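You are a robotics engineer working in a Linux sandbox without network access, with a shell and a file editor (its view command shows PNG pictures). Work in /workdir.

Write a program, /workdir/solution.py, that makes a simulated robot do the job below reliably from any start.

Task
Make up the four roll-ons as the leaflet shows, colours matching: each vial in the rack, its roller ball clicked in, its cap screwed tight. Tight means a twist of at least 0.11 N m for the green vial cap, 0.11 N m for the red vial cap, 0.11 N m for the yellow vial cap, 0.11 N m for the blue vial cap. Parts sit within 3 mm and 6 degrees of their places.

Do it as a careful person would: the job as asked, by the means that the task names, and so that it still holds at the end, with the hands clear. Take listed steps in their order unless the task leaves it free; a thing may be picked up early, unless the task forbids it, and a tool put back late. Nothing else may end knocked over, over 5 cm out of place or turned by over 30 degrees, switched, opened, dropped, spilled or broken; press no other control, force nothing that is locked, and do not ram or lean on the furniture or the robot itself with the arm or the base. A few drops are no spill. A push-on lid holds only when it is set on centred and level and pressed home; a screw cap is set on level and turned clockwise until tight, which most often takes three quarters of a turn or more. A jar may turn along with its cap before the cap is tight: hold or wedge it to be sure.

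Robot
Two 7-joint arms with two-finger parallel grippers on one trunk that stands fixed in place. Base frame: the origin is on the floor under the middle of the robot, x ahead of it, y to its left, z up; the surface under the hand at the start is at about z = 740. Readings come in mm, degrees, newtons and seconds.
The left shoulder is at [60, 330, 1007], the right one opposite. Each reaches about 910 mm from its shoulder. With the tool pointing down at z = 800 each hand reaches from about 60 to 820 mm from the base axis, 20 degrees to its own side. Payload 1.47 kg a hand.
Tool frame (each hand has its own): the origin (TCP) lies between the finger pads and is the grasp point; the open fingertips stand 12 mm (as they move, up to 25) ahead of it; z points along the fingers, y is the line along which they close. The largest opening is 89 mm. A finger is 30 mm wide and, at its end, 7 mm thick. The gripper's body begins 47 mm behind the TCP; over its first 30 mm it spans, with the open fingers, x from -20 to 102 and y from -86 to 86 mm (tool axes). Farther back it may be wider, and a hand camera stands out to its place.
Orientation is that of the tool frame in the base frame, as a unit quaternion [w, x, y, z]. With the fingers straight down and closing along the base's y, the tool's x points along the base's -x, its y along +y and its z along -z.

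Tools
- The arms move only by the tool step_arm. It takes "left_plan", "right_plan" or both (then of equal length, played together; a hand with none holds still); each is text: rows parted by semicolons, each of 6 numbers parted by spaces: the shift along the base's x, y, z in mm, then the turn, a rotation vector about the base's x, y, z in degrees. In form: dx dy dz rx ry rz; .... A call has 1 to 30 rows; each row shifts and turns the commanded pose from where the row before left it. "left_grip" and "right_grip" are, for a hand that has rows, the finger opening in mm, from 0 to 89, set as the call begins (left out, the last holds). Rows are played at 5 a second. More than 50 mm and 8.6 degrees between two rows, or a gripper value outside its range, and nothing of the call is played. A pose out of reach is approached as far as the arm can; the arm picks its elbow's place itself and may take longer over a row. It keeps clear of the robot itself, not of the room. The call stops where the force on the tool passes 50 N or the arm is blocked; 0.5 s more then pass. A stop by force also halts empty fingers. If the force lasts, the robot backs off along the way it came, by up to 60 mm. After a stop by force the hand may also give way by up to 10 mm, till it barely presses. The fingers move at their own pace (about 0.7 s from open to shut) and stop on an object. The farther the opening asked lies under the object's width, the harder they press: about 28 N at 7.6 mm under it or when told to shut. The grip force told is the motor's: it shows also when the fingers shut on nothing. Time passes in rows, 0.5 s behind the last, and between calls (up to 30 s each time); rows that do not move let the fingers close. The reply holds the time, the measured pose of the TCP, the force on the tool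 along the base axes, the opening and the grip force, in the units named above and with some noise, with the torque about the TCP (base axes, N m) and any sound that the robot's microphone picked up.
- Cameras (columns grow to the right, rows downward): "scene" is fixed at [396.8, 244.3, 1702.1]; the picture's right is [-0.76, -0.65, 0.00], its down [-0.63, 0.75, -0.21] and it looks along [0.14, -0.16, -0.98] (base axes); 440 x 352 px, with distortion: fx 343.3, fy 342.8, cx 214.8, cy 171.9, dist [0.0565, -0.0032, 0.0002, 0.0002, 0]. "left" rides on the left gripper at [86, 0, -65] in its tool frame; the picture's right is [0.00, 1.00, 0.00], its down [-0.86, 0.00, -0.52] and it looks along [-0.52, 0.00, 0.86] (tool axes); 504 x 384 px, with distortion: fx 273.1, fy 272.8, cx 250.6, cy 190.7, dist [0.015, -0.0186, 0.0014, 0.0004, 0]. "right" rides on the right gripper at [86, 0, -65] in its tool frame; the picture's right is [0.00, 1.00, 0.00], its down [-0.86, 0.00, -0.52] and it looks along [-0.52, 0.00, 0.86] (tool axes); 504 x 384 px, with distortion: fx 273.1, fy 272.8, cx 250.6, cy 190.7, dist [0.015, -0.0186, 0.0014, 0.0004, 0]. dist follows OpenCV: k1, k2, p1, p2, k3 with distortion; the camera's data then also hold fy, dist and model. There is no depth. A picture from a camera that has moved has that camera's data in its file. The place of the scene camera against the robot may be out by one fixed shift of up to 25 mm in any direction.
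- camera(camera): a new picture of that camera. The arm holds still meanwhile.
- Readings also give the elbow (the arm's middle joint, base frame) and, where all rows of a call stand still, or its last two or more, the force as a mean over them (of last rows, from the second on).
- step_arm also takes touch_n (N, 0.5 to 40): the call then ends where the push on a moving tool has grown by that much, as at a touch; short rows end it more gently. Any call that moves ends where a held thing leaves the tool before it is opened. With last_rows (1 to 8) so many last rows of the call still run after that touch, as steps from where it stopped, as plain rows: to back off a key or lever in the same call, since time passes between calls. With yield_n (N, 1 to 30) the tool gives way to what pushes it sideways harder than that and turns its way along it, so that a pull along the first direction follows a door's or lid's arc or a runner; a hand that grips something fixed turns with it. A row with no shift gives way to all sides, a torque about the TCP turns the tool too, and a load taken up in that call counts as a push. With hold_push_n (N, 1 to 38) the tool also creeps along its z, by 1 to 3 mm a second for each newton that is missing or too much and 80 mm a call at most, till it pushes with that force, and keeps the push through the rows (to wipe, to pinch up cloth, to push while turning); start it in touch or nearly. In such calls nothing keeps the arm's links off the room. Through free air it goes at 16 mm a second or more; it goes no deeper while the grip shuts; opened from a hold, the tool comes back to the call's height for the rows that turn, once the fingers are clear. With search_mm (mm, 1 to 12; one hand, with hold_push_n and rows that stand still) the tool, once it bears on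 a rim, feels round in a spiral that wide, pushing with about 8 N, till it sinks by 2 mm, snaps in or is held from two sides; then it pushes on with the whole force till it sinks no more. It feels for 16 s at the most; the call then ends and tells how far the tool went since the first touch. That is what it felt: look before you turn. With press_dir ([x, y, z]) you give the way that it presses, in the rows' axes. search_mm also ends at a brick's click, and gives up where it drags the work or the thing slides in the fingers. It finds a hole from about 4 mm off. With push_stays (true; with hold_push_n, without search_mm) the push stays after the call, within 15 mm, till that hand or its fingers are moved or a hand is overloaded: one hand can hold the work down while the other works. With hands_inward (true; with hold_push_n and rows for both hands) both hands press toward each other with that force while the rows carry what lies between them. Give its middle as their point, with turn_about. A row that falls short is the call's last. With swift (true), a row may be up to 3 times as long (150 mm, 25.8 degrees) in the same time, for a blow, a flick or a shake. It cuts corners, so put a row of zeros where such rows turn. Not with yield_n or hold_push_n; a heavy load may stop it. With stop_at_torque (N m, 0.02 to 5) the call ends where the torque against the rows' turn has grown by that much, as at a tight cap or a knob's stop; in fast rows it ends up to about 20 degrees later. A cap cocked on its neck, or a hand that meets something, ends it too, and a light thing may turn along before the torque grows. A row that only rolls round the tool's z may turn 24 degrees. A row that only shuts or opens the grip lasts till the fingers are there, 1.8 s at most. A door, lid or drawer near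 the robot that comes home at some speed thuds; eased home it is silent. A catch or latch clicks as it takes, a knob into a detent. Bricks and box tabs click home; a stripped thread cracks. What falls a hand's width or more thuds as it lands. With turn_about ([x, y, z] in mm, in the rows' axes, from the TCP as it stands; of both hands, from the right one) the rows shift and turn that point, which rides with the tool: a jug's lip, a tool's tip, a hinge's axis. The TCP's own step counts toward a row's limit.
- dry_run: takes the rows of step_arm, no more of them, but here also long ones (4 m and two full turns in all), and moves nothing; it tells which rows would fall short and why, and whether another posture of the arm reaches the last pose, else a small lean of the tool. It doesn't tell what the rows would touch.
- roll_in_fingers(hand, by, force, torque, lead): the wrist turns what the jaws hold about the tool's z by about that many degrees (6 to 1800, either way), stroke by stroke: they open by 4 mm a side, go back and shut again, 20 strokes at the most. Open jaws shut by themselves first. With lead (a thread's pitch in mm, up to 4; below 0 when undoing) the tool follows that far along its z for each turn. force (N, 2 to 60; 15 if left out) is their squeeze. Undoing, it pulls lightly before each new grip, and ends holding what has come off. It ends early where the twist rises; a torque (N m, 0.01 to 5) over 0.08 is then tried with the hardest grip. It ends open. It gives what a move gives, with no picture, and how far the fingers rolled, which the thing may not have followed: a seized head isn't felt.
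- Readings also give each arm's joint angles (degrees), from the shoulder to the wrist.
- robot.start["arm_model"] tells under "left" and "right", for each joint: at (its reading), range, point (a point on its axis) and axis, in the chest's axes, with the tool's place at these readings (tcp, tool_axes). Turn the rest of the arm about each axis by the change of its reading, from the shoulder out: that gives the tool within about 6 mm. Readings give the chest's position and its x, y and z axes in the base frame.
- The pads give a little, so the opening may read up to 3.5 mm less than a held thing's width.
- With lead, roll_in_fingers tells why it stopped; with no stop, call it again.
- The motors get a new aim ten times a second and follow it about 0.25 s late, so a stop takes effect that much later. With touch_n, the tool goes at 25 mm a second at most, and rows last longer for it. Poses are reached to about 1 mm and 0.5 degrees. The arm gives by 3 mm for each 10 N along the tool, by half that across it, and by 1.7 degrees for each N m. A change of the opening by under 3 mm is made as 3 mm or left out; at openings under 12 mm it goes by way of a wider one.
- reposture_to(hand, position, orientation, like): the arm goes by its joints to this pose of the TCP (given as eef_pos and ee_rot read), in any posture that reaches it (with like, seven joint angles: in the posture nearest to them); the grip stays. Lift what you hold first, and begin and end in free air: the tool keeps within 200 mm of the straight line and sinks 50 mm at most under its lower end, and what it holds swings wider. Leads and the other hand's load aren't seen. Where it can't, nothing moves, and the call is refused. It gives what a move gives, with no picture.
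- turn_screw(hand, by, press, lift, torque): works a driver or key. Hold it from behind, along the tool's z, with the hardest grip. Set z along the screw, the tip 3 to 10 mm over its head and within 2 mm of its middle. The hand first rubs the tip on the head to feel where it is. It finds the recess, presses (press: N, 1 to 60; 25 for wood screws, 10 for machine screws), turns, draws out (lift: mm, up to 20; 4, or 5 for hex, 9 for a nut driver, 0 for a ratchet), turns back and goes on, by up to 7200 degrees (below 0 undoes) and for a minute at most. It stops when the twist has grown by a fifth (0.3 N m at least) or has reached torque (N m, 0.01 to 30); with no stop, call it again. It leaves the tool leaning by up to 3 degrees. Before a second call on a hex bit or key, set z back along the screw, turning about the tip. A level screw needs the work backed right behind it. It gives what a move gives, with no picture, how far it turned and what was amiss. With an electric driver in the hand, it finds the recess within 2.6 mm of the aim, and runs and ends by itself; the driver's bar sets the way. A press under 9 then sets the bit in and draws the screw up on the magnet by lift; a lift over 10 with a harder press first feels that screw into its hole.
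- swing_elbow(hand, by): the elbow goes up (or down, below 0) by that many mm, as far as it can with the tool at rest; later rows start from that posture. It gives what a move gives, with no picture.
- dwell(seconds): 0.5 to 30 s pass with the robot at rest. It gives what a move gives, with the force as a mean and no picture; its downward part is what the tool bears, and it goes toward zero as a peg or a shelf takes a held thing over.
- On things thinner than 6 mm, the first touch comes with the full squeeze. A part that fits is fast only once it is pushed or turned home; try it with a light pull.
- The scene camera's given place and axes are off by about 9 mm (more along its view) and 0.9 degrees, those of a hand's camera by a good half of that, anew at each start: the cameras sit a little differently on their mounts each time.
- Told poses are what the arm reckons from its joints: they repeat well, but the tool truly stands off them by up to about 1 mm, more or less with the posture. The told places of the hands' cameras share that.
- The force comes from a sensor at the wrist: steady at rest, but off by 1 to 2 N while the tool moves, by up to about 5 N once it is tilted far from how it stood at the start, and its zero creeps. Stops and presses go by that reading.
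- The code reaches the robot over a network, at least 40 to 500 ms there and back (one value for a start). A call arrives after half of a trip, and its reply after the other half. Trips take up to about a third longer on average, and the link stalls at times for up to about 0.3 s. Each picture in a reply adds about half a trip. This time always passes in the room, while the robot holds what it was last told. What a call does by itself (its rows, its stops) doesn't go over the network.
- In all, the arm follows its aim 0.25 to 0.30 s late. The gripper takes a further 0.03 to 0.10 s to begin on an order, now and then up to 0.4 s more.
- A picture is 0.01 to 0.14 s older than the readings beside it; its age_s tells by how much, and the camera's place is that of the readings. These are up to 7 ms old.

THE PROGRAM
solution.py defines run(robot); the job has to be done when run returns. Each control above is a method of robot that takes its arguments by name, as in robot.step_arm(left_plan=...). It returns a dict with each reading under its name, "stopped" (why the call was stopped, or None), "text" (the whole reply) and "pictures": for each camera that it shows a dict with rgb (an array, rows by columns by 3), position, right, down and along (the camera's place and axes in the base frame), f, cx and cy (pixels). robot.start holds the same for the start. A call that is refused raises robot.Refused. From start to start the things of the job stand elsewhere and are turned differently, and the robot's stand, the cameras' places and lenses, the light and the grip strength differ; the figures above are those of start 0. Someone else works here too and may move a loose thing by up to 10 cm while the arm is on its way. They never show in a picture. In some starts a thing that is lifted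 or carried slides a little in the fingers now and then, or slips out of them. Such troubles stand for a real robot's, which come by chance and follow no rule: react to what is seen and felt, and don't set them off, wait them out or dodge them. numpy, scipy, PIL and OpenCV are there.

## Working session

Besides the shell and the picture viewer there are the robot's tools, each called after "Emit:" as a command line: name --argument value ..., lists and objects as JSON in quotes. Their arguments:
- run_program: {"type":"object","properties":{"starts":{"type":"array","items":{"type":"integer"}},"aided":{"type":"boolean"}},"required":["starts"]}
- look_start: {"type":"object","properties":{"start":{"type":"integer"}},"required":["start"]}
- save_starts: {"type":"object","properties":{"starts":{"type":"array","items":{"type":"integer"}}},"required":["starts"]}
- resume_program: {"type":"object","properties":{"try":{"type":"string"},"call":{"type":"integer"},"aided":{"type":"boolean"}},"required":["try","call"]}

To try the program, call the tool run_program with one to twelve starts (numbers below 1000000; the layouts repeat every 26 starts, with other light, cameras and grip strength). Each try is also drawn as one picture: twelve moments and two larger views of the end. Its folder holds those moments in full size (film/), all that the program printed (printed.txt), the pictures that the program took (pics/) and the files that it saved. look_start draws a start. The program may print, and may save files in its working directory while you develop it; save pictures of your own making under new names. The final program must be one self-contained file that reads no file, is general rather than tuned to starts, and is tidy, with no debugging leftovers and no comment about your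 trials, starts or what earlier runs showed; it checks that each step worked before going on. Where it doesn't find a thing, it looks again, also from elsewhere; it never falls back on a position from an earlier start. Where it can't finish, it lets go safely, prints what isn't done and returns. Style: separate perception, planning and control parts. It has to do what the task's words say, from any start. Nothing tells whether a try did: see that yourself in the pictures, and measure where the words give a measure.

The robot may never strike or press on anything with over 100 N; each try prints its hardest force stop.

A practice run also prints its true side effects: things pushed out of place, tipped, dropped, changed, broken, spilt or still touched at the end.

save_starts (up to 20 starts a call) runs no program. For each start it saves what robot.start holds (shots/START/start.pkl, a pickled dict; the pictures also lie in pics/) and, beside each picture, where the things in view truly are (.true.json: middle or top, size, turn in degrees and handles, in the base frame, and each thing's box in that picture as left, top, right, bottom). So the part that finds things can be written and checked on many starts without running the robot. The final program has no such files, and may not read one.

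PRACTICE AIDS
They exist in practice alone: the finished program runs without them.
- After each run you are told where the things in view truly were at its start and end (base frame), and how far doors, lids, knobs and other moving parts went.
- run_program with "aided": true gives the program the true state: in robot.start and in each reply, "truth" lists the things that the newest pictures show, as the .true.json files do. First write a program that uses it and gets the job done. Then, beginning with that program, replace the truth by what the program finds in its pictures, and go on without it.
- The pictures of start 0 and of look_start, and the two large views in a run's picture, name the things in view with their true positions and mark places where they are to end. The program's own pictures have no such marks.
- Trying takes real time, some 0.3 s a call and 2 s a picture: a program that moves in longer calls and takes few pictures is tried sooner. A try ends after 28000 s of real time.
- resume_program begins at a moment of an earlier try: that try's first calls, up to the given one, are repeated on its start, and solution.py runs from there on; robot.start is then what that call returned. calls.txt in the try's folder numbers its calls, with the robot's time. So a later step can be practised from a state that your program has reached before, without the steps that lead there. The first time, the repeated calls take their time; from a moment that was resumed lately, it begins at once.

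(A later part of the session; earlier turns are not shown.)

```bash
cd /workdir && cat src/e_parts.py src/f_arm.py
```

```text
# ======================================================================================
# Perception: the parts, by fitting their shapes to pictures
# ======================================================================================

def paleness(colours, ground):
    """How much colours stand out, as white plastic does, from the green board or the orange table."""
    red, green, blue = np.moveaxis(np.log(colours / ground), -1, 0)
    return 0.5 * np.maximum(green, 0) + 2 * np.maximum(red - green, 0) + 1.5 * np.maximum(blue - green, 0)


class Evidence:
    """How much each pixel around a part speaks for each of its looks, in one view."""

    def __init__(self, view, kind, colour, middle, hidden, slack=8.0):
        self.view, self.kind, self.camera = view, kind, view.camera
        outlines = [segment.outline() for segment in kind.segments]
        self.corners, self.breaks = np.vstack(outlines), np.cumsum([len(o) for o in outlines])[:-1]
        scale = view.scale_at(middle)
        reach = (0.75 * kind.length + slack) * scale + 4
        pixel = view.project(middle)
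        self.low = np.clip(pixel - reach, 0, view.size - 4).astype(int)
        high = np.maximum(np.clip(pixel + reach, 0, view.size).astype(int), self.low + 4)
        window = np.s_[self.low[1]:high[1], self.low[0]:high[0]]
        rgb, masks = view.rgb[window], {name: mask[window] for name, mask in view.masks.items()}

        paint, looks = matte(rgb, masks[colour]), {segment.look for segment in kind.segments}
        self.hidden = hidden | (view.painted & ~view.masks[colour])
        layers = np.zeros((4,) + paint.shape, np.float32)
        if GLASS in looks:
            drops = cv2.morphologyEx(np.uint8(masks[colour]), cv2.MORPH_CLOSE, disc(5 * scale))
            paint = np.maximum(paint, cv2.erode(drops, disc(1)))        # a vial's label has white drops
            glass = matte(rgb, cv2.medianBlur(np.uint8(masks["glass"] | masks["dark"]), 3))
            layers[GLASS] = 0.7 * (2 * glass * (1 - paint) - 1)
        layers[PAINT] = 2 * paint - 1
        if WHITE in looks:
            pale = paleness(blur(rgb, 0.7) + 6, np.median(rgb, axis=(0, 1)) + 6)
            layers[WHITE] = 0.4 * (2 * ramp(pale, 0.05, 0.35) * (1 - paint) - 1)
        self.zoom = max(1, int(95 / reach + 0.5))
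        layers = [cv2.resize(layer, None, fx=self.zoom, fy=self.zoom) for layer in layers * ~self.hidden[window]]
        self.shape, self.layers = layers[0].shape, np.reshape(layers, (4, -1))
        self.index = np.arange(layers[0].size, dtype=np.int32)
        self.scale = self.zoom * scale

    def draw(self, pose):
        """The looks that the part would show at a pose, pixel by pixel."""
        pixels = self.view.project(apply(pose, self.corners), self.camera)
        pixels = (pixels - self.low + 0.5) * self.zoom - 0.5
        eye = (self.camera[:3, 3] - pose[:3, 3]) @ pose[:3, 2]
        pieces = sorted(zip(self.kind.segments, np.split(pixels, self.breaks)),
                        key=lambda piece: -max(piece[0].low - eye, eye - piece[0].high))
        canvas = np.zeros(self.shape, np.uint8)
        for segment, corners in pieces:
            corners = corners - 0.5 * unit(corners - corners.mean(axis=0))      # the fill includes its boundary
            cv2.fillConvexPoly(canvas, cv2.convexHull(np.int32(corners * 16)), segment.look, shift=4)
        return canvas.ravel()

    def score(self, pose):
        """The area, in square mm, that agrees with the pose, less the area that does not."""
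        votes = self.layers.ravel()[self.draw(pose) * np.int32(self.index.size) + self.index]
        return float(votes.sum()) / self.scale ** 2

    def paint_areas(self, pose):
        """Areas of paint: that should be in plain view, that is confirmed, that spills over the outline."""
        looks, votes = self.draw(pose), self.layers[PAINT]
        away = cv2.distanceTransform(np.uint8(looks == PLAIN).reshape(self.shape), cv2.DIST_L2, 3).ravel() / self.scale
        return np.array([np.sum(votes[looks == PAINT] != 0), np.sum(votes[looks == PAINT] > 0),
                         np.sum(votes[(away > 1) & (away < 6)] > 0)]) / self.scale ** 2


def label_mask(view, world, colour):
    label = apply(world.rack, LABELS[COLOURS.index(colour)].points)
    return view.silhouette([label], 3)


def gather(views, world, kind, colour, middle, ignore=(), slack=8.0):
    """Evidence of a part near a place, from each of the views; things in front of it are masked."""
    solids = world.rack_solids() + [solid for part in world.known(ignore) for solid in solids_of(part)]
    return [Evidence(view, kind, colour, middle, view.fingers() | label_mask(view, world, colour) | view.silhouette(
        [solid.corners() for solid in solids if solid.may_hide(middle, view.eye)], 1), slack) for view in views]


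def total_score(evidence, pose):
    return sum(piece.score(pose) for piece in evidence)


def agreement(evidence, pose):
    """How well, from 0 to 1, the paint in the views matches a pose; None if too little of it shows."""
    expected, confirmed, spilt = np.sum([piece.paint_areas(pose) for piece in evidence], axis=0)
    return confirmed / (expected + spilt) if expected > 0.25 * evidence[0].kind.painted_area else None


def fit(evidence, pose, shifts, turns, pivot=None, rounds=2):
    """The best pose near a given one; the shifts and turns (base axes) are the search's first steps."""
    moves = np.array([np.append(v, (0, 0, 0)) for v in shifts] + [np.append((0, 0, 0), v) for v in turns])
    pivot = apply(pose, evidence[0].kind.painted_middle * Z) if pivot is None else pivot

    def moved(values):
        change = values @ moves
        return shift(change[:3]) @ turn(change[3:], pivot) @ pose

    best = np.zeros(len(moves))
    for step in (1.0, 0.4, 0.2)[:rounds]:
        best = minimize(lambda values: -total_score(evidence, moved(values)), best, method="Nelder-Mead", options={
            "initial_simplex": np.vstack([best, best + step * np.eye(len(moves))]),
            "xatol": 0.04, "fatol": 0.5, "maxfev": 45 * len(moves)}).x
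    return moved(best)


def fit_freely(evidence, pose, rounds=2):
    kind = evidence[0].kind
    return fit(evidence, pose, 2.5 * np.eye(3), 10 * pose[:3, :3].T[:3 if kind.square else 2], rounds=rounds)


def at_rest(kind, pose, world):
    """The nearest pose in which a part stands or lies flat on the board or table."""
    axis, middle = pose[:3, 2], apply(pose, kind.painted_middle * Z)
    standing = abs(axis[2]) > 0.7
    axes = frame(Z * axis[2], pose[:3, 1]) if standing else frame(axis * (1, 1, 0), Z)
    height = kind.radius
    if standing:
        height = kind.painted_middle if axis[2] > 0 else kind.length - kind.painted_middle
    return shift(np.append(middle[:2], world.ground(middle) + height)) @ axes @ shift(-kind.painted_middle * Z)


def fit_loose(evidence, pose, world):
    """A loose part's pose: flat on the ground, unless it shows clearly that it leans on something."""
    kind = evidence[0].kind
    free = fit_freely(evidence, pose)
    flat = at_rest(kind, free, world)
    flat = fit(evidence, flat, [1.5 * X, 1.5 * Y], [6 * Z] * int(kind.square or abs(flat[2, 2]) < 0.5))
    allowance = 14 * kind.length ** 0.5 / 5 * len(evidence)
    return flat if total_score(evidence, flat) > total_score(evidence, free) - allowance else free


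def reverse(kind, pose):
    return pose @ turn(180 * Y, kind.painted_middle * Z)


def brightness(piece, points):
    """The brightness at those of some points that are in plain view."""
    pixels = piece.view.project(points)
    pixels = pixels[piece.view.contains(pixels) & ~look_up(piece.hidden, pixels)]
    return sample(piece.view.rgb, pixels) + 6


def plug_cue(piece, pose):
    """Above zero where a roller's long white plug stands out at its lower end, not at its upper one."""
    middle = apply(pose, ROLLER.painted_middle * Z)
    sight = unit(piece.view.eye - middle)
    side = unit(np.cross(sight, pose[:3, 2]))
    down = np.cross(sight, side)

    def standing_out(way):
        patches = [brightness(piece, [middle + (out + a) * way + (across + b) * side for a in (-0.7, 0.7) for b in (-1, 1)])
                   for out, across in ((11.8, 0), (11.8, -8), (11.8, 8), (18, 0))]
        if min(map(len, patches)) < 4:
            return np.nan
        plug, *around = [patch.mean(axis=0) for patch in patches]
        return min(np.mean(sorted(paleness(plug, np.array(around)))[:2]), 0.5)

    return float(np.nan_to_num(standing_out(down) - standing_out(-down)) * ramp(abs(sight @ pose[:3, 2]), 0.85, 0.6))


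def bore_cue(piece, pose):
    """Above zero where a cap shows its dark bore at its lower end, or a closed upper end."""
    sight = unit(piece.view.eye - apply(pose, CAP.painted_middle * Z)) @ pose[:3, :3]
    end = pose if sight[2] < 0 else reverse(CAP, pose)
    side = unit(np.cross(piece.view.eye - end[:3, 3], end[:3, 2]))
    inner = [(x, y, 0) for x in (-4, 0, 4) for y in (-4, 0, 4)]
    bore = brightness(piece, apply(end, inner)).sum(axis=1)
    rim = brightness(piece, end[:3, 3] + np.outer((-10.5, -10, 10, 10.5), side)).sum(axis=1)
    if len(bore) < 6 or len(rim) < 2:
        return 0.0
    darkness = np.log(np.mean(rim) / np.median(bore)) - 0.17
    return float(-np.sign(sight[2]) * np.clip(darkness, -0.25, 0.25) * ramp(abs(sight[2]), 0.2, 0.5) * 2)


def direction_cue(evidence, pose):
    """How strongly the views say that a part's ends are the right way round (above zero) or not."""
    kind = evidence[0].kind
    if kind is VIAL:
        turned = fit(evidence, reverse(kind, pose), [2 * pose[:3, 2]], [], rounds=1)
        return (total_score(evidence, pose) - total_score(evidence, turned)) / 150
    return sum((plug_cue if kind is ROLLER else bore_cue)(piece, pose) for piece in evidence)


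def refine(evidence, pose, world):
    """A loose part's pose near a guess, the right way round, and how sure that way round is."""
    pose = fit_loose(evidence, pose, world)
    if direction_cue(evidence, pose) < 0:
        pose = fit_loose(evidence, reverse(evidence[0].kind, pose), world)
    return pose, direction_cue(evidence, pose)


def paint_spots(views, world, colour):
    """Places near the table where the lines of sight to patches of one paint meet, the surest first."""
    sights = [(number, view.eye, ray) for number, view in enumerate(views)
              for ray in view.rays(view.blobs(colour, 10, ~label_mask(view, world, colour))) if ray[2] < -0.2]
    if not sights:
        return []
    owners, eyes, rays = map(np.array, zip(*sights))
    heights = np.arange(TABLE_Z + 5, TABLE_Z + 260, 3.0)[:, None, None]
    points = (eyes + rays * (heights - eyes[:, 2:]) / rays[:, 2:]).reshape(-1, 3)
    printed = np.abs(apply(inverse(world.leaflet @ LEAFLET_FACE), points)[:, 2]) < 7
    kept = printed | world.may_hold_a_part(points)
    points, printed = points[kept], printed[kept]
    offsets = points[:, None] - eyes
    nearness = np.exp((np.sum(offsets * rays, axis=2) ** 2 - np.sum(offsets ** 2, axis=2)) / 90)
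    denials = np.zeros(len(points))
    for view in views:
        pixels = view.project(points)
        covered = view.fingers() | view.silhouette([s.corners() for s in world.rack_solids()]) | view.masks["glass"]
        bare = ~cv2.dilate(np.uint8(covered | view.painted), disc(3)).astype(bool)
        denials += look_up(bare, pixels) * view.contains(pixels) * ((points - view.eye) @ view.camera[:3, 2] > 40)
    spots = []
    while len(points) and len(spots) < 6:
        support = sum(nearness[:, owners == number].max(axis=1) for number in set(owners)) - denials
        best = support.argmax()
        if support[best] < 1.4:
            break
        if not printed[best]:
            spots.append(points[best])
        nearness[:, nearness[best] > 0.2] = 0       # each line of sight tells of one thing only
    return spots


def telling_views(views, world, point, count=4):
    """The nearest views that have a point in plain sight, from differing directions."""
    solids, chosen = world.rack_solids(), []
    views = [view for view in views for pixel in [view.project(point)]
             if view.contains(pixel, 8) and (point - view.eye) @ view.camera[:3, 2] > 60 and not look_up(
                 view.fingers(4) | view.silhouette([s.corners() for s in solids if s.may_hide(point, view.eye)]), pixel)]
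    while views and len(chosen) < count:
        def worth(view):
            apart = min([angle_between(view.eye - point, other.eye - point) for other in chosen] + [40])
            return (apart + 10) / distance(view.eye, point)
        chosen.append(max(views, key=worth))
        views.remove(chosen[-1])
    return chosen


def identify(views, world, colour, spot, kinds):
    """The part of these kinds that best explains a spot of paint, or None."""
    views, guesses = telling_views(views, world, spot), []
    if len(views) < 2:
        return None
    axes = [Z, -Z] + [level(heading) + rise * Z for rise, step in ((0, 30), (1, 60), (-1, 60))
                      for heading in range(0, 360, step)]
    for kind in kinds:
        evidence = gather(views, world, kind, colour, spot, slack=12)
        poses = [frame(axis, Z if abs(axis[2]) < 0.9 or axis @ axis > 1.5 else X, spot) @ turn(spin * Z)
                 @ shift(-kind.painted_middle * Z) for axis in axes for spin in (0, 30, 60)[:1 + 2 * kind.square]]
        pose = max(poses, key=lambda guess: total_score(evidence, guess))
        if (agreement(evidence, pose) or 0) > 0.25:
            pose = fit_freely(evidence, pose, 1)
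            guesses.append((total_score(evidence, pose), evidence, pose))
    if not guesses:
        return None
    _, evidence, pose = max(guesses, key=lambda guess: guess[0])
    pose = refine(evidence, pose, world)[0]
    return Part(evidence[0].kind, colour, pose) if (agreement(evidence, pose) or 0) > 0.5 else None


def detect(views, world):
    """Enters into the world those parts, of unknown place so far, that the views show."""
    for colour in COLOURS:
        missing = [kind for kind in KINDS if world.parts[kind, colour].pose is None]
        for spot in paint_spots(views, world, colour) if missing else []:
            taken = [solid for part in world.known() if part.colour == colour for solid in solids_of(part)]
            if missing and clearance(taken, spot[None], 0) > 4:
                part = identify(views, world, colour, spot, KINDS)
                if part is not None and part.kind in missing:
                    world.parts[part.kind, colour].pose = part.pose
                    missing.remove(part.kind)


# ======================================================================================
# Planning: the arms
# ======================================================================================

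def spins(axis, angles):
    """Rotation matrices about one axis, for an array of angles."""
    cross = np.cross(np.eye(3), axis)
    angles = np.radians(angles)[..., None, None]
    return np.eye(3) + np.sin(angles) * cross + (1 - np.cos(angles)) * (cross @ cross)


class Arm:
    """Kinematics of one arm: joints about z and y in turn, with offsets at elbow and wrist."""

    def __init__(self, model, chest):
        self.limits = np.array(model["range"], float) + (14, -14)
        self.limits[3, 1], self.limits[5] = 155, (-55, 128)     # the arm must not fold onto itself
        self.points = apply(chest, model["point"])
        self.axes = unit(model["axis"]) @ chest[:3, :3].T
        tool_axes = Rotation.from_matrix(np.transpose(model["tool_axes"])).as_matrix()
        self.tool = chest @ pose_of(tool_axes, model["tcp"])
        tool, points, links = self.forward(-np.array(model["at"], float))
        self.axes = np.round([link @ axis for link, axis in zip(links, self.axes)])
        self.tool, self.points = tool, points
        self.shoulder = points[0]

    def forward(self, joints):
        """Tool poses, joint points and link axes for postures (joint angles come last)."""
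        joints = np.asarray(joints, float)
        axes, origin, points, links = np.eye(3), np.zeros(3), [], []
        for k in range(7):
            point = np.broadcast_to(axes @ self.points[k] + origin, joints.shape[:-1] + (3,))
            axes = axes @ spins(self.axes[k], joints[..., k])
            origin = point - axes @ self.points[k]
            points.append(point)
            links.append(axes)
        tool = np.zeros(joints.shape[:-1] + (4, 4))
        tool[..., :3, :3], tool[..., 3, 3] = axes @ self.tool[:3, :3], 1
        tool[..., :3, 3] = axes @ self.tool[:3, 3] + origin
        return tool, np.stack(points, axis=-2), np.stack(links, axis=-3)

    def postures(self, tool):
        """Postures that put the tool at a pose, sampled over the last joint's angle."""
        upper, fore = self.points[3] - self.shoulder, self.points[5] - self.points[3]
        upper, fore, sense = upper * (1, 0, 1), fore * (1, 0, 1), self.axes[0, 2]
        roll = np.tile(np.arange(-170.0, 171.0, 4.0), 2)
        branch = np.repeat([1.0, -1.0], len(roll) // 2)
        wrist_axes = tool[:3, :3] @ self.tool[:3, :3].T @ spins(self.axes[6], -roll)
        span = tool[:3, 3] - wrist_axes @ (self.tool[:3, 3] - self.points[5]) - self.shoulder
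        bend = ((np.sum(span ** 2, axis=1) - upper @ upper - fore @ fore)
                / (2 * np.linalg.norm(upper) * np.linalg.norm(fore)))
        elbow = np.arccos(np.clip(bend, -1, 1)) + np.arctan2(*upper[::2]) - np.arctan2(*fore[::2])
        flat = upper + spins(Y, np.degrees(elbow)) @ fore
        cone = elbow - np.arctan2(flat[:, 0], flat[:, 2])
        line, hinge = unit(span), wrist_axes[:, :, 1]
        along = np.sum(line * hinge, axis=1)
        across = hinge - along[:, None] * line
        share = -along / (np.tan(cone) * np.linalg.norm(across, axis=1) + 1e-9)
        valid = (np.abs(bend) < 0.985) & (np.abs(share) < 1)
        side = (share[:, None] * unit(across) + np.cross(line, unit(across))
                * (branch * np.sqrt(np.maximum(1 - share ** 2, 0)))[:, None])
        forearm = np.cos(cone)[:, None] * line + np.sin(cone)[:, None] * side
        normal = np.cross(line, side)
        fore_axes = np.stack([np.cross(normal, forearm), normal, forearm], axis=2)
        arm = fore_axes @ spins(Y, -np.degrees(elbow))
        wrist = fore_axes.transpose(0, 2, 1) @ wrist_axes
        found = []
        for flip in (1, -1):
            found.append(np.degrees(np.column_stack([
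                sense * np.arctan2(flip * arm[:, 1, 2], flip * arm[:, 0, 2]),
                flip * np.arccos(np.clip(arm[:, 2, 2], -1, 1)),
                sense * np.arctan2(flip * arm[:, 2, 1], -flip * arm[:, 2, 0]), elbow,
                sense * np.arctan2(-wrist[:, 0, 1], wrist[:, 1, 1]),
                np.arctan2(-wrist[:, 2, 0], wrist[:, 2, 2]), np.radians(roll)]))[valid])
        found = np.vstack(found)
        return found[self.room(found) > 0]

    def room(self, joints):
        """The angle left to the nearest joint limit."""
        return np.min(np.minimum(joints - self.limits[:, 0], self.limits[:, 1] - joints), axis=-1)

    def strain(self, joints):
        """A cost, comparable to degrees of travel, of postures near the limits or with a low elbow."""
        room = np.minimum(joints - self.limits[:, 0], self.limits[:, 1] - joints)
        return (40 * np.sum(ramp(room, 25, 0) ** 2, axis=-1) + 60 * ramp(joints[..., 3], 55, 33) ** 2
                + 60 * ramp(np.abs(joints[..., 1]), 50, 100) + 40 * ramp(np.abs(joints[..., 5]), 25, 0))

    def follow(self, joints, pose):
        """The nearest postures that take the tool on to a pose, and by how much they miss it."""
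        for _ in range(4):
            tool, points, links = self.forward(joints)
            axes = np.einsum("nkij,kj->nki", links, self.axes)
            slopes = np.concatenate([np.cross(axes, tool[:, None, :3, 3] - points) / 200, axes], axis=2)
            tilt = np.cross(tool[:, :3, :3], pose[:3, :3], axisa=1, axisb=0).sum(axis=1) / 2
            miss = np.concatenate([(pose[:3, 3] - tool[:, :3, 3]) / 200, tilt], axis=1)
            normal = slopes.transpose(0, 2, 1) @ slopes + 1e-3 * np.eye(6)
            joints = joints + np.degrees(slopes @ np.linalg.solve(normal, miss[..., None]))[..., 0]
        return joints, 200 * np.linalg.norm(miss, axis=1)

    LINK_RADII = np.array([65.0] * 3 + [75.0] + [60.0] * 2 + [46.0] * 5 + [46.0] * 2 + [42.0] * 3)

    def links(self, joints):
        """Centres of spheres that cover the arm, up to the gripper."""
        tool, points, links = self.forward(joints)
        elbow, wrist, forearm = points[..., 3, :], points[..., 5, :], links[..., 3, :, 2]
        tcp, ahead = tool[..., :3, 3], tool[..., :3, 2]
        centres = [self.shoulder + share * (elbow - self.shoulder) for share in (0.25, 0.5, 0.75, 1)]
        centres += [wrist - back * forearm for back in (290, 235, 180, 135, 90, 45, 0)]
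        centres += [wrist + share * (tcp - 247 * ahead - wrist) for share in (0.5, 1)]
        centres += [tcp - back * ahead for back in (215, 185, 155)]
        return np.stack(centres, axis=-2)
```

```bash
cd /workdir && cat src/g_world.py src/h_motion.py
```

```text
# ======================================================================================
# Planning: what stands where
# ======================================================================================

@dataclass
class Solid:
    """A box or a cylinder about its pose's z, grown on all sides by a skin."""
    pose: np.ndarray
    half: np.ndarray
    round: bool = False
    skin: float = 0.0

    def distances(self, points):
        local = np.abs((points - self.pose[:3, 3]) @ self.pose[:3, :3])
        if self.round:
            local = np.stack([np.hypot(local[..., 0], local[..., 1]), local[..., 2]], axis=-1)
        excess = local - (self.half[1:] if self.round else self.half)
        outside = np.sqrt(np.sum(np.maximum(excess, 0) ** 2, axis=-1))
        return outside + np.minimum(excess.max(axis=-1), 0) - self.skin

    def corners(self):
        return apply(self.pose, Segment(-1, 1, 1, PLAIN, not self.round).outline() * self.half)

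    def may_hide(self, point, eye):
        """Whether the solid may stand between an eye and a point."""
        away = self.distances(point + np.eye(3)) - self.distances(point - np.eye(3))
        return unit(away) @ (eye - point) + self.distances(point) < 0


def block(pose, low, high):
    low, high = np.array(low, float), np.array(high, float)
    return Solid(pose @ shift((low + high) / 2), (high - low) / 2)


def clearance(solids, centres, radii, enough=60.0):
    """The least distance, up to what is enough, between each set of spheres and the solids."""
    least = np.full(centres.shape[:-2], enough)
    points = centres.reshape(-1, 3)
    middle = (points.min(axis=0) + points.max(axis=0)) / 2
    reach = distance(points.max(axis=0), middle) + np.max(radii) + enough
    for solid in solids:
        if solid.distances(middle) < reach:
            least = np.minimum(least, np.min(solid.distances(centres) - radii, axis=-1))
    return least


def solids_of(part):
    return [Solid(part.pose @ shift((low + high) / 2 * Z), np.array([radius, radius, (high - low) / 2]), not square)
            for low, high, radius, square in part.kind.bulk]


class World:
    """What has been seen so far."""

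    def __init__(self):
        self.board = self.leaflet = self.rack = None
        self.parts = {(kind, colour): Part(kind, colour) for kind in KINDS for colour in COLOURS}

    def known(self, without=()):
        return [part for part in self.parts.values() if part.pose is not None and part not in without]

    def seat(self, part):
        """The pose in which a part is to end."""
        if part.kind is VIAL:
            return self.rack @ shift((POCKET_X[part.colour], POCKET_Y, -POCKET_DEPTH))
        return self.parts[VIAL, part.colour].pose @ shift(part.kind.seat_height * Z)

    def move_rack(self, pose):
        for part in self.known():
            if part.seated:
                part.pose = pose @ inverse(self.rack) @ part.pose
        self.rack = pose

    def ground(self, points):
        """The height of the board or table under points."""
        on_board = np.all(np.abs(apply(inverse(self.board), points)[..., :2]) < BOARD_SIZE[:2] / 2, axis=-1)
        return np.where(on_board, BOARD_Z, TABLE_Z)

    def ground_solids(self, cover=0.0):
        """The table, raised by a cover for whatever may stand on it, and the board."""
        solids = [block(shift(TABLE_Z * Z), (-2000, -2000, -200), (2000, 2000, cover))]
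        if self.board is not None:
            solids.append(Solid(self.board @ shift(-BOARD_SIZE[2] / 2 * Z), BOARD_SIZE / 2))
        return solids

    def rack_solids(self):
        return [] if self.rack is None else [Solid(self.rack @ shift(-RACK_SIZE[2] / 2 * Z), RACK_SIZE / 2)]

    def fixtures(self):
        """The large things on the table and the bounds of the work place."""
        if self.board is None:
            return []
        spot = shift(np.append(self.board[:2, 3], TABLE_Z))
        leaflet, width = self.leaflet, LEAFLET_WIDTH / 2 + 3
        if leaflet is None:
            leaflet, width = self.board @ shift((BOARD_SIZE[0] / 2 + 20, 0, -BOARD_SIZE[2])), width + 110
        return self.rack_solids() + [
            block(leaflet @ LEAFLET_FACE, (-LEAFLET_SLOPE / 2 - 40, -width, -60), (LEAFLET_SLOPE / 2 + 5, width, 0)),
            block(spot, (-2000, -900, 0), (2000, -590, 2000)),      # side wall
            block(spot, (330, -2000, 0), (700, 2000, 2000)),        # back wall
            block(spot, (-90, 540, 0), (400, 1500, 155)),           # sideboard
            block(spot, (40, -600, 0), (300, -435, 100)),           # the corner with the laundry
            *(Solid(self.board @ shift(socket), np.array([10.0, 10, 5]), True) for socket in SOCKETS)]

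    def obstacles(self, without=()):
        return self.fixtures() + [solid for part in self.known(without) for solid in solids_of(part)]

    def may_hold_a_part(self, points):
        """Whether points lie over the table near the board, and in none of the large things."""
        near = np.all(np.abs(apply(inverse(self.board), points)) < (420, 560, 110), axis=-1)
        return near & (clearance(self.ground_solids() + self.fixtures(), points[..., None, :], 0) > 3)


# ======================================================================================
# Planning: postures, routes and viewpoints
# ======================================================================================

class Setback(Exception):
    """A step did not go as planned; the job looks again and tries anew."""


def travel(start, postures):
    """A cost, in degrees, of moving between postures."""
    change = np.abs(postures - start) * (1, 1.3, 1, 1.3, 0.7, 0.7, 0.4)
    return change.max(axis=-1) + 0.2 * change.sum(axis=-1)


def placed_spheres(pose, spheres):
    return np.column_stack([apply(pose, spheres[:, :3]), spheres[:, 3]])


class Mover:
    """Plans the free moves of one arm among solids, with its fingers at one opening."""

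    MARGIN = 14.0       # kept at the ends of a free move; it grows toward the middle

    def __init__(self, arm, solids, gap, load=None):
        self.arm, self.solids = arm, solids
        self.hand = gripper_spheres(round(gap), coarse=True)
        if load is not None:
            self.hand = np.vstack([self.hand, load])

    def hand_clearance(self, tools):
        return clearance(self.solids, apply_each(tools, self.hand[:, :3]), self.hand[:, 3])

    def arm_clearance(self, postures):
        links = self.arm.links(postures)
        column = Solid(shift(self.arm.shoulder - 120 * Z), np.array([70.0, 70, 170]), True)
        return np.minimum(clearance(self.solids, links, Arm.LINK_RADII),
                          np.min(column.distances(links[..., 8:, :]) - 90, axis=-1))

    def clearance(self, postures):
        return np.minimum(self.arm_clearance(postures), self.hand_clearance(self.arm.forward(postures)[0]))

    def postures(self, path):
        """Postures at the first pose from which the arm can follow a path, and their costs."""
        first = self.arm.postures(path[0])[::2]
        joints, costs = first, np.zeros(len(first))
        for step, pose in enumerate(path):
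            if not len(first):
                break
            miss = 0.0
            if step:
                joints, miss = self.arm.follow(joints, pose)
            room = self.arm_clearance(joints)
            costs = np.maximum(costs, self.arm.strain(joints) + 3 * np.maximum(45 - room, 0)
                               + 1.5 * np.maximum(travel(first, joints) - 30, 0))
            good = (room > self.MARGIN) & (miss < 1) & (self.arm.room(joints) > -5) & (joints[:, 3] > 33)
            first, joints, costs = first[good], joints[good], costs[good]
        return first, costs

    def is_free(self, chain):
        """Whether the straight joint moves through a chain of postures keep clear."""
        way = np.vstack([np.linspace(a, b, int(np.abs(b - a).max() / 3) + 2)
                         for a, b in itertools.pairwise(chain)])
        room = self.clearance(way)
        gone = np.minimum(*(np.abs(way - end).max(axis=1) for end in (way[0], way[-1])))
        needed = np.interp(gone, (0, 25), (min(self.MARGIN, room[0], room[-1]) - 3, 2 * self.MARGIN))
        return bool(np.all(room > needed))

    def raised(self, joints):
        """A nearby posture with the tool higher and a little nearer to the shoulder."""
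        tool = self.arm.forward(joints)[0]
        inward = unit((self.arm.shoulder - tool[:3, 3]) * (1, 1, 0))
        rise = np.clip(1030 - tool[2, 3], 0, 130)
        for pull in (0.0, 0.5, 1.2):
            found, miss = self.arm.follow(joints[None], shift(rise * (Z + pull * inward)) @ tool)
            if miss[0] < 5 and self.arm.room(found)[0] > 0 and found[0, 3] > 36:
                return found[0]
        return joints

    def route(self, start, goal):
        """A chain of postures from start to goal, or None."""
        first, last = self.raised(start), self.raised(goal)
        for vias in ([], [first], [last], [first, last]):
            if self.is_free([start, *vias, goal]):
                return self.legs([start, *vias, goal])
        noise = np.random.default_rng(0).normal(size=(400, 7)) * np.linspace(8, 45, 400)[:, None]
        vias = (first + last) / 2 + noise
        vias = vias[(self.arm.room(vias) > 0) & (vias[:, 3] > 36)]
        vias = vias[self.clearance(vias) > 3 * self.MARGIN] if len(vias) else vias
        for via in vias[:40]:
            for chain in ([start, via, goal], [start, first, via, last, goal]):
                if self.is_free(chain):
                    return self.legs(chain)
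        return None

    def legs(self, chain):
        """The chain cut up until the tool runs nearly straight on each leg."""
        stops = []
        for start, end in itertools.pairwise(chain):
            tools = self.arm.forward(np.linspace(start, end, 13))[0][:, :3, 3]
            astray = np.linalg.norm(tools - np.linspace(tools[0], tools[-1], 13), axis=1).max()
            sunk = min(tools[0, 2], tools[-1, 2]) - tools[:, 2].min()
            if astray > 110 or sunk > 30:
                stops += self.legs([start, (start + end) / 2, end])
            elif np.abs(end - start).max() > 0.2:
                stops.append(end)
        return stops

    def cheapest_route(self, start, postures, costs):
        """The route to the cheapest of these postures that has one, and that posture's number."""
        for index in np.argsort(costs + travel(start, postures))[:6]:
            route = self.route(start, postures[index])
            if route is not None:
                return route, index
        raise Setback("there is no free way for the arm")

    def viewpoint(self, start, target, reach, merit, pitches=(-25, -12, 0, 15)):
        """A route to a pose whose camera looks at the target; merit(tool, sight) lowers the cost."""
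        options = []
        for yaw, pitch, far in itertools.product(range(0, 360, 20), pitches, (1.0, 1.3)):
            tool = hand_pose((0, 0, 0), yaw, pitch)
            camera = tool @ CAMERA_MOUNT
            tool = shift(target - far * reach * camera[:3, 2] - camera[:3, 3]) @ tool
            options.append((tool, camera[:3, 2], far))
        tools = np.array([tool for tool, _, _ in options])
        room = self.hand_clearance(tools)
        steps = np.linspace(25, 0.7 * reach, 10)[:, None]
        sights = np.array([target - steps * sight for _, sight, _ in options])
        in_sight = clearance(self.solids[1:], sights, np.zeros(1))      # the first is the table
        ranked = []
        for (tool, sight, far), hand_room, sight_room in zip(options, room, in_sight):
            postures = self.arm.postures(tool)[::2] if hand_room > 1.3 * self.MARGIN else []
            if len(postures):
                cost = 400 * (far - 1) + 300 * ramp(sight_room, 13, 0) - merit(tool, sight)
                ranked.append((cost + np.min(travel(start, postures) + self.arm.strain(postures)), cost, tool))
        found, costs = [np.zeros((0, 7))], [np.zeros(0)]
        for _, cost, tool in sorted(ranked, key=lambda entry: entry[0]):
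            postures, strains = self.postures([tool])
            found.append(postures)
            costs.append(strains + cost)
            if sum(len(p) > 0 for p in found) >= 6:
                break
        return self.cheapest_route(start, np.vstack(found), np.concatenate(costs))[0]
```

```bash
cd /workdir && cat src/i_transfer.py src/j_control.py src/k_job.py
```

```text
# ======================================================================================
# Planning: grasps and transfers
# ======================================================================================

COVER = 82.0            # free moves keep above this layer over the table, where things may stand
RELEASE = 10.0          # how much wider than a part the fingers open to let it go
SLANTS = (0, 15, 30, 45, 60, 74, 82, 90, 98, 106, 120, 135, 150, 165, 180)      # of the tool to a part's axis


@dataclass
class Approach:
    """Tool poses on a straight line from free air down to the work, and the opening for it."""
    path: np.ndarray
    opening: float
    cost: float


@dataclass
class Transfer:
    """How a hand is to pick a part up, and where to lay it if it cannot go home in that grasp."""
    hand: str
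    pick: Approach
    stopover: np.ndarray = None


def firmness(kind, grasps):
    """For tool poses in a part's frame, the share of a firm grasp that the pads get of it."""
    heights = np.arange(kind.hold[0] + 0.25, kind.hold[1], 0.5)
    local = (heights[:, None] * Z - grasps[..., None, :3, 3]) @ grasps[..., :3, :3]
    excess = np.stack([np.abs(local[..., 0]) - PAD_HALF_WIDTH, local[..., 2] - fingertip(kind.width)], axis=-1) + 4
    inside = 4 - np.linalg.norm(np.maximum(excess, 0), axis=-1) - np.minimum(excess.max(axis=-1), 0)
    return np.minimum(0.5 * np.sum(ramp(inside, 0.5, 3), axis=-1) / kind.firm_length, 1)


def upward(tool):
    """The direction nearest to straight up in which the fingers can slide off a part."""
    return unit(Z - tool[2, 1] * tool[:3, 1])


def spins_of(kind, pose):
    """Turns about a part's axis that leave it as it is, the first with its x as high as can be."""
    if kind.square:
        return np.arange(0.0, 360, 90)
    return heading_of(pose[2]) + np.array([-10, 10, *range(0, 360, 20)])


def grasps(part, world, homeward):
    """Tool poses that hold a loose part clear of the ground, with their costs, the cheapest first."""
    kind, tip, found = part.kind, fingertip(part.kind.width), []
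    spheres = np.vstack([gripper_spheres(kind.width), gripper_spheres(kind.width + 12)])
    lows = np.arange(kind.lowest_pad if homeward else -24.0, kind.hold[1], 1.5)
    for spin, slant in itertools.product(spins_of(kind, part.pose), SLANTS):
        grasp = hand_pose((0, 0, 0), spin, slant) @ shift((min(kind.radius, 11) - tip) * Z)
        tool = part.pose @ grasp
        tilt, roll = angle_between(tool[:3, 2], -Z), abs(angle_between(tool[:3, 1], Z) - 90)
        if tilt > 62 or roll > 22:
            continue
        lowest = apply(grasp, [(x, 0, tip - 4) for x in (4 - PAD_HALF_WIDTH, PAD_HALF_WIDTH - 4)])[:, 2].min() - 4
        tools = np.array([part.pose @ shift((low - lowest) * Z) @ grasp for low in lows])
        fingers = apply_each(tools, spheres[spheres[:, 3] < 7, :3])
        sunk = np.max(world.ground(fingers) + 1.0 + spheres[spheres[:, 3] < 7, 3] - fingers[..., 2], axis=1)
        tools[:, :3, 3] += np.maximum(sunk, 0)[:, None] * upward(tool) / upward(tool)[2]
        firm = firmness(kind, inverse(part.pose) @ tools)
        aside = np.abs(apply(inverse(part.pose), apply_each(tools, (tip - 8) * Z[None])[:, 0])[:, 2] - np.mean(kind.hold))
        costs = 250 * (1 - firm) + 1.5 * tilt + 4 * roll + 0.3 * aside + np.where(firm < 0.6, np.inf, 0)
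        for _ in range(1 if homeward and kind is ROLLER else 4):
            best = costs.argmin()
            if np.isfinite(costs[best]):
                found += [(costs[best], tools[best]), (costs[best], tools[best] @ turn(180 * Z))]
            costs[max(best - 2, 0):best + 3] = np.inf
    return sorted(found, key=lambda entry: entry[0])


class Planner:
    """Plans for one arm at a time, while the other rests in a known posture."""

    def __init__(self, world, arms, resting):
        self.world, self.arms, self.resting = world, arms, resting

    def idle_arm(self, hand):
        other = HANDS[1 - HANDS.index(hand)]
        arm, joints = self.arms[other], self.resting[other]
        spheres = np.vstack([
            np.column_stack([arm.links(joints), Arm.LINK_RADII]),
            placed_spheres(arm.forward(joints)[0], np.array([(20, 0, -70, 110), (0, 0, -10, 60)])),
            (*(arm.shoulder - 60 * Z), 90), (*(arm.shoulder - 190 * Z), 90)])
        return [Solid(shift(sphere[:3]), np.zeros(3), skin=sphere[3] + 15) for sphere in spheres]

    def mover(self, hand, gap, part=None, grasp=None, cover=COVER):
        """A mover for a hand that holds the part, if any, with the tool at this pose in the part's frame."""
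        load = None if grasp is None else placed_spheres(inverse(grasp), part.kind.spheres)
        solids = self.world.ground_solids(cover) + self.world.obstacles([part]) + self.idle_arm(hand)
        return Mover(self.arms[hand], solids, gap, load)

    def approach(self, tool, way_out, gaps, part=None, grasp=None):
        """The straight way to a tool pose, if the hand has room on it at each opening; else None."""
        obstacles, room = self.world.obstacles([part]), np.inf
        line = np.array([shift(rise * way_out) @ tool for rise in (0, 4, 9, 15, 23, 33, 45, 60, 80)])
        for gap in gaps:
            spheres = gripper_spheres(round(gap))
            centres, radii = apply_each(line, spheres[:, :3]), spheres[:, 3] + 3 * (spheres[:, 3] > 7)
            room = min(room, clearance(obstacles, centres, radii, 10.0).min())
            if room < 0.8 or clearance(self.world.ground_solids(), centres[:2], radii, 10.0).min() < -0.3:
                return None
        spheres = gripper_spheres(round(max(gaps)), coarse=True)
        if grasp is not None:
            spheres = np.vstack([spheres, placed_spheres(inverse(grasp), part.kind.spheres)])
        rises = np.arange(40.0, 150.0, 5.0)
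        centres = apply(tool, spheres[:, :3]) + rises[:, None, None] * way_out
        free = clearance(self.world.ground_solids(COVER) + obstacles, centres, spheres[:, 3]) >= Mover.MARGIN - 2
        if not free.any():
            return None
        path = np.array([shift(rise * way_out) @ tool for rise in np.linspace(rises[free.argmax()], 0, 4)])
        return Approach(path, max(gaps), 120 * ramp(room, 5, 0.8) ** 2 + 20 * ramp(room, 10, 5))

    def postures(self, hand, approach):
        """Postures at the top of an approach from which the arm can follow it, with their costs."""
        postures, costs = self.mover(hand, approach.opening, cover=0.0).postures(approach.path)
        return postures, costs + approach.cost

    def best(self, hand, approaches, enough=4):
        """The cheapest of some approaches that the arm can follow, and its cost; or None."""
        found = []
        for approach in sorted(filter(None, approaches), key=lambda approach: approach.cost):
            costs = self.postures(hand, approach)[1]
            if len(costs):
                found.append((approach, costs.min()))
            if sum(cost < 90 for _, cost in found) >= enough:
                break
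        return min(found, key=lambda entry: entry[1], default=None)

    def pick(self, part, tool):
        """The approach to a grasp, with the fingers as wide as there is room for; or None."""
        options, grasp, width = [], inverse(part.pose) @ tool, part.kind.width
        for spare, cost in ((16, 0), (11, 20), (7, 70)):
            option = self.approach(tool, upward(tool), (width + spare, width), part, grasp)
            if option is not None:
                options.append(replace(option, cost=option.cost + cost))
                if option.cost < 20:
                    break
        return min(options, key=lambda option: option.cost, default=None)

    def deliveries(self, part, grasp, goal, way_out):
        """The approaches by which a part in a grasp can be brought to a pose and let go."""
        width, kind = part.kind.width, part.kind
        spins = spins_of(kind, goal) - (0 if kind.square else heading_of(np.cross(grasp[:3, 1], Z)))
        tools = [goal @ turn(spin * Z) @ grasp for spin in spins]
        return [self.approach(tool, way_out, (width + RELEASE, width), part, grasp)
                for tool in tools if tool[2, 2] < 0.2 and abs(tool[:3, 1] @ way_out) < 0.1]

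    def homecomings(self, part, grasp):
        seat = self.world.seat(part)
        return self.deliveries(part, grasp, seat, seat[:3, 2])

    def direct(self, part, enough=3):
        """The cheapest transfer that takes a part home in one grasp, or None."""
        found, endings = [], {}
        for cost, tool in grasps(part, self.world, homeward=True):
            if len(found) >= enough or (found and cost > min(total for total, _ in found)):
                break
            grasp = inverse(part.pose) @ tool
            shape = (*np.round(grasp[2], 1), round(np.hypot(*grasp[:2, 3])))
            for hand, (pick, pick_cost) in self.picks(part, tool):
                if (hand, shape) not in endings:
                    endings[hand, shape] = self.best(hand, self.homecomings(part, grasp))
                if endings[hand, shape] is not None:
                    found.append((cost + pick_cost + endings[hand, shape][1], Transfer(hand, pick)))
        return min(found, key=lambda entry: entry[0], default=(0, None))

    def picks(self, part, tool):
        """The hands that can get to a grasp, each with its approach and the cost."""
        hands = [hand for hand in HANDS if len(self.arms[hand].postures(tool))]
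        pick = self.pick(part, tool) if hands else None
        return [(hand, way) for hand in hands for way in [self.best(hand, [pick])] if way is not None]

    def free_spots(self, part, count=3):
        """Places with room around them, on the board or the table, that both hands reach well."""
        spots = np.array([(x, y, 0.0) for x in range(350, 661, 15) for y in range(-240, 241, 15)])
        spots[:, 2] = self.world.ground(spots)
        ring = (part.kind.length / 2 + 22) * np.array([level(heading) for heading in range(0, 360, 30)])
        even = np.all(self.world.ground(spots[:, None] + ring) == spots[:, 2:], axis=1)
        room = clearance(self.world.obstacles([part]), spots[:, None] + 10 * Z, part.kind.length / 2, 90.0)
        reach = np.max([np.linalg.norm((spots - arm.shoulder)[:, :2], axis=1) for arm in self.arms.values()], axis=0)
        costs = np.where(even & (room > 30), np.maximum(reach, 560) - 2 * room + 0.1 * np.abs(spots[:, 0] - 440), np.inf)
        chosen = []
        while len(chosen) < count and np.isfinite(costs.min()):
            chosen.append(spots[costs.argmin()])
            costs[np.linalg.norm(spots - chosen[-1], axis=1) < 70] = np.inf
        return chosen

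    def stopovers(self, part, standing):
        """Poses in which a part could rest on its way."""
        kind, poses = part.kind, []
        for spot in self.free_spots(part):
            if standing:
                poses += [shift(spot) @ turn(yaw * Z) for yaw in (0, 30, 60)[:1 + 2 * kind.square]]
            else:
                poses += [frame(level(heading), Z, spot + kind.radius * Z) @ shift(-kind.length / 2 * Z)
                          for heading in (180, 135, 225, 90, 270, 45, 315, 0)]
        return poses

    def indirect(self, part):
        """A transfer to a resting place from which the part can go home, or None."""
        holds = []
        for cost, tool in grasps(part, self.world, homeward=False):
            holds += [(cost + way[1], hand, way[0]) for hand, way in self.picks(part, tool)]
            if len(holds) >= 14:
                break
        holds.sort(key=lambda hold: hold[0])
        goals = self.stopovers(part, False)
        if part.kind is VIAL:
            goals = self.stopovers(part, True) + goals
        for goal in goals if holds else []:
            ways = (Transfer(hand, pick, goal) for _, hand, pick in holds
                    if self.best(hand, self.deliveries(part, inverse(part.pose) @ pick.path[-1], goal, Z)))
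            transfer = next(ways, None)
            if transfer is not None and self.direct_from(part, goal):
                return transfer
        return None

    def direct_from(self, part, pose):
        now, part.pose = part.pose, pose
        cost, transfer = self.direct(part, enough=1)
        part.pose = now
        return transfer is not None

    def transfer(self, part):
        cost, transfer = self.direct(part)
        if transfer is None or cost > 330:
            transfer = self.indirect(part) or transfer
        if transfer is None:
            raise Setback(f"there is no way to pick the {part} up")
        return transfer

    def overhead(self, part, height, gaps):
        """The hand and approach that put the TCP over a seated part, at this height in its frame."""
        approaches = [self.approach(part.pose @ hand_pose(height * Z, yaw), part.pose[:3, 2], gaps, part)
                      for yaw in range(0, 360, 20)]
        options = []
        for hand, approach in itertools.product(HANDS, filter(None, approaches)):
            postures, costs = self.postures(hand, approach)
            costs = costs + 3 * np.maximum(np.abs(postures[:, 6]) - 50, 0)      # the wrist is to turn both ways
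            options += [(costs.min(), hand, approach, postures, costs)] if len(costs) else []
        if not options:
            raise Setback(f"no hand gets over the {part}")
        return min(options, key=lambda option: option[0])[1:]


# ======================================================================================
# Control
# ======================================================================================

class Control:
    """The robot's calls, with its latest readings and the pose that each hand was told."""

    def __init__(self, robot):
        self.robot, self.readings = robot, robot.start
        self.aims = {hand: self.tool(hand) for hand in HANDS}
        self.sounds = []
        chest = pose_of(np.transpose(robot.start["chest axes"]), robot.start["chest position"])
        self.arms = {hand: Arm(robot.start["arm_model"][hand], chest) for hand in HANDS}

    def tool(self, hand):
        axes = Rotation.from_quat(np.roll(self.readings[f"{hand}_ee_rot"], -1)).as_matrix()
        return pose_of(axes, self.readings[f"{hand}_eef_pos"])

    def joints(self, hand):
        return np.array(self.readings[f"{hand}_joint angles"], float)

    def gap(self, hand):
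        return float(self.readings[f"{hand}_finger_gap"])

    def force(self, hand):
        return np.array(self.readings.get(f"{hand}_mean force", self.readings[f"{hand}_ft_force"]), float)

    def moment(self, hand):
        return np.array(self.readings[f"{hand}_moment"], float)

    def call(self, name, **arguments):
        try:
            self.readings = getattr(self.robot, name)(**arguments)
        except self.robot.Refused as refusal:
            raise Setback(f"{name} was refused: {refusal}") from refusal
        if self.readings.get("heard"):
            self.sounds.append(str(self.readings["heard"]))
        return self.readings["stopped"]

    def view(self, hand, mounts, picture=None):
        picture = picture or self.robot.camera(camera=hand)["pictures"][hand]
        axes = frame(picture["along"], picture["down"])[:3, :3] @ CAMERA_MOUNT[:3, :3].T
        return View(picture, hand, pose_of(axes, self.tool(hand)[:3, 3]), self.gap(hand), mounts)

    def move(self, hand, goal, stride=30.0, sweep=7.0, rest=0, grip=None, **options):
        """A straight move, in rows of at most a stride and a sweep; tells why it stopped, if so."""
        start = self.aims[hand]
        change = np.append(goal[:3, 3] - start[:3, 3], rotation_between(start, goal))
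        rows = max(np.linalg.norm(change[:3]) / stride, np.linalg.norm(change[3:]) / sweep)
        rows = int(np.clip(np.ceil(rows), 1, 30 - rest))
        plan = [change / rows] * rows + [np.zeros(6)] * rest
        options[f"{hand}_plan"] = "; ".join(" ".join(f"{value:.3f}" for value in row) for row in plan)
        if grip is not None:
            options[f"{hand}_grip"] = float(grip)
        stopped = self.call("step_arm", **options)
        short = "out of reach" in self.readings["text"] and distance(self.tool(hand)[:3, 3], goal[:3, 3]) > 2
        self.aims[hand] = self.tool(hand) if stopped or short or "hold_push_n" in options else goal
        if short and not stopped:
            raise Setback(f"the {hand} hand fell short of its goal")
        return stopped

    def move_by(self, hand, vector, **options):
        return self.move(hand, shift(vector) @ self.aims[hand], **options)

    def set_grip(self, hand, gap):
        self.move(hand, self.aims[hand], grip=gap)

    def settle(self, hand, goal, tolerance=0.45):
        """Takes out the small error that is left after a move."""
        for _ in range(3):
            tool = self.tool(hand)
            error, tilt = goal[:3, 3] - tool[:3, 3], rotation_between(tool, goal)
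            if np.linalg.norm(error) < tolerance and np.linalg.norm(tilt) < 0.6:
                return
            self.move(hand, shift(error) @ turn(tilt, self.aims[hand][:3, 3]) @ self.aims[hand], rest=1)

    def follow(self, hand, route):
        for joints in route:
            self.reposture(hand, joints)

    def reposture(self, hand, joints, splits=2):
        goal = self.arms[hand].forward(joints)[0]
        try:
            stopped = self.call("reposture_to", hand=hand, position=goal[:3, 3].tolist(), like=joints.tolist(),
                                orientation=np.roll(Rotation.from_matrix(goal[:3, :3]).as_quat(), 1).tolist())
        except Setback:
            if not splits:
                raise
            for stop in ((self.joints(hand) + joints) / 2, joints):
                self.reposture(hand, stop, splits - 1)
            return
        self.aims[hand] = self.tool(hand) if stopped else goal
        if stopped:
            raise Setback(f"the {hand} arm was stopped: {stopped}")
        if np.abs(self.joints(hand) - joints).max() > 40:
            raise Setback(f"the {hand} arm took another posture")


# ======================================================================================
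# The job
# ======================================================================================

PARKING = {"left": hand_pose((330, 340, 1070)), "right": hand_pose((330, -300, 1070))}


class Job:
    def __init__(self, robot):
        self.control, self.world = Control(robot), World()
        self.mounts = {hand: CAMERA_MOUNT for hand in HANDS}
        self.views = [self.control.view(hand, self.mounts, robot.start["pictures"][hand]) for hand in HANDS]
        self.parked = set()

    def mover(self, hand, gap=None, load=None, without=()):
        other = HANDS[1 - HANDS.index(hand)]
        arm, joints = self.control.arms[other], self.control.joints(other)
        spheres = np.vstack([
            np.column_stack([arm.links(joints), Arm.LINK_RADII]),
            placed_spheres(self.control.tool(other), np.array([(20, 0, -70, 110), (0, 0, -10, 60)])),
            (*(arm.shoulder - 60 * Z), 90), (*(arm.shoulder - 190 * Z), 90)])
        solids = self.world.solids(without) + [Solid(shift(s[:3]), np.zeros(3), skin=s[3] + 15) for s in spheres]
        return Mover(self.control.arms[hand], solids, self.control.gap(hand) if gap is None else gap, load)

    def park(self, hand):
        if hand not in self.parked:
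            mover = self.mover(hand)
            route, _ = mover.cheapest_route(self.control.joints(hand), *mover.postures([PARKING[hand]]))
            self.control.follow(hand, route)
            self.parked.add(hand)

    def take_over(self, hand):
        self.park(HANDS[1 - HANDS.index(hand)])
        self.parked.discard(hand)

    def look(self, hand, target, reach, merit):
        self.take_over(hand)
        if self.control.gap(hand) < OPEN - 20:
            self.control.set_grip(hand, OPEN)
        self.control.follow(hand, self.mover(hand).viewpoint(self.control.joints(hand), target, reach, merit))
        self.views.append(self.control.view(hand, self.mounts))
        return self.views[-1]

    def look_around(self, hand, target, reach, count, spread=45.0):
        """Views of a target from directions that differ by about the spread."""
        views = []

        def merit(tool, sight):
            apart = [angle_between(sight, view.camera[:3, 2]) for view in views]
            return 300 * min(apart + [spread]) / spread

        for _ in range(count):
            views.append(self.look(hand, target, reach, merit))
        return views

    def calibration_views(self, hand):
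        views = []

        def merit(tool, sight):
            turned = [np.linalg.norm(rotation_between(view.tool, tool)) for view in views]
            tilted = [angle_between(view.tool[:3, 2], tool[:3, 2]) for view in views]
            return 4 * min(turned + [70]) + 6 * min(tilted + [25])

        for _ in range(5):
            views.append(self.look(hand, self.world.rack[:3, 3], 240, merit))
        return views

    def survey(self):
        world = self.world
        world.board = find_board(self.views)
        world.rack = find_rack(self.views, world.board)
        for hand, side in zip(HANDS, (1, -1)):
            self.calibration_views(hand)
            self.look_around(hand, apply(world.board, (10, side * 240, 0)), 360, 2, 35)
            self.look_around(hand, apply(world.board, (100, side * 70, 0)), 300, 1)
```

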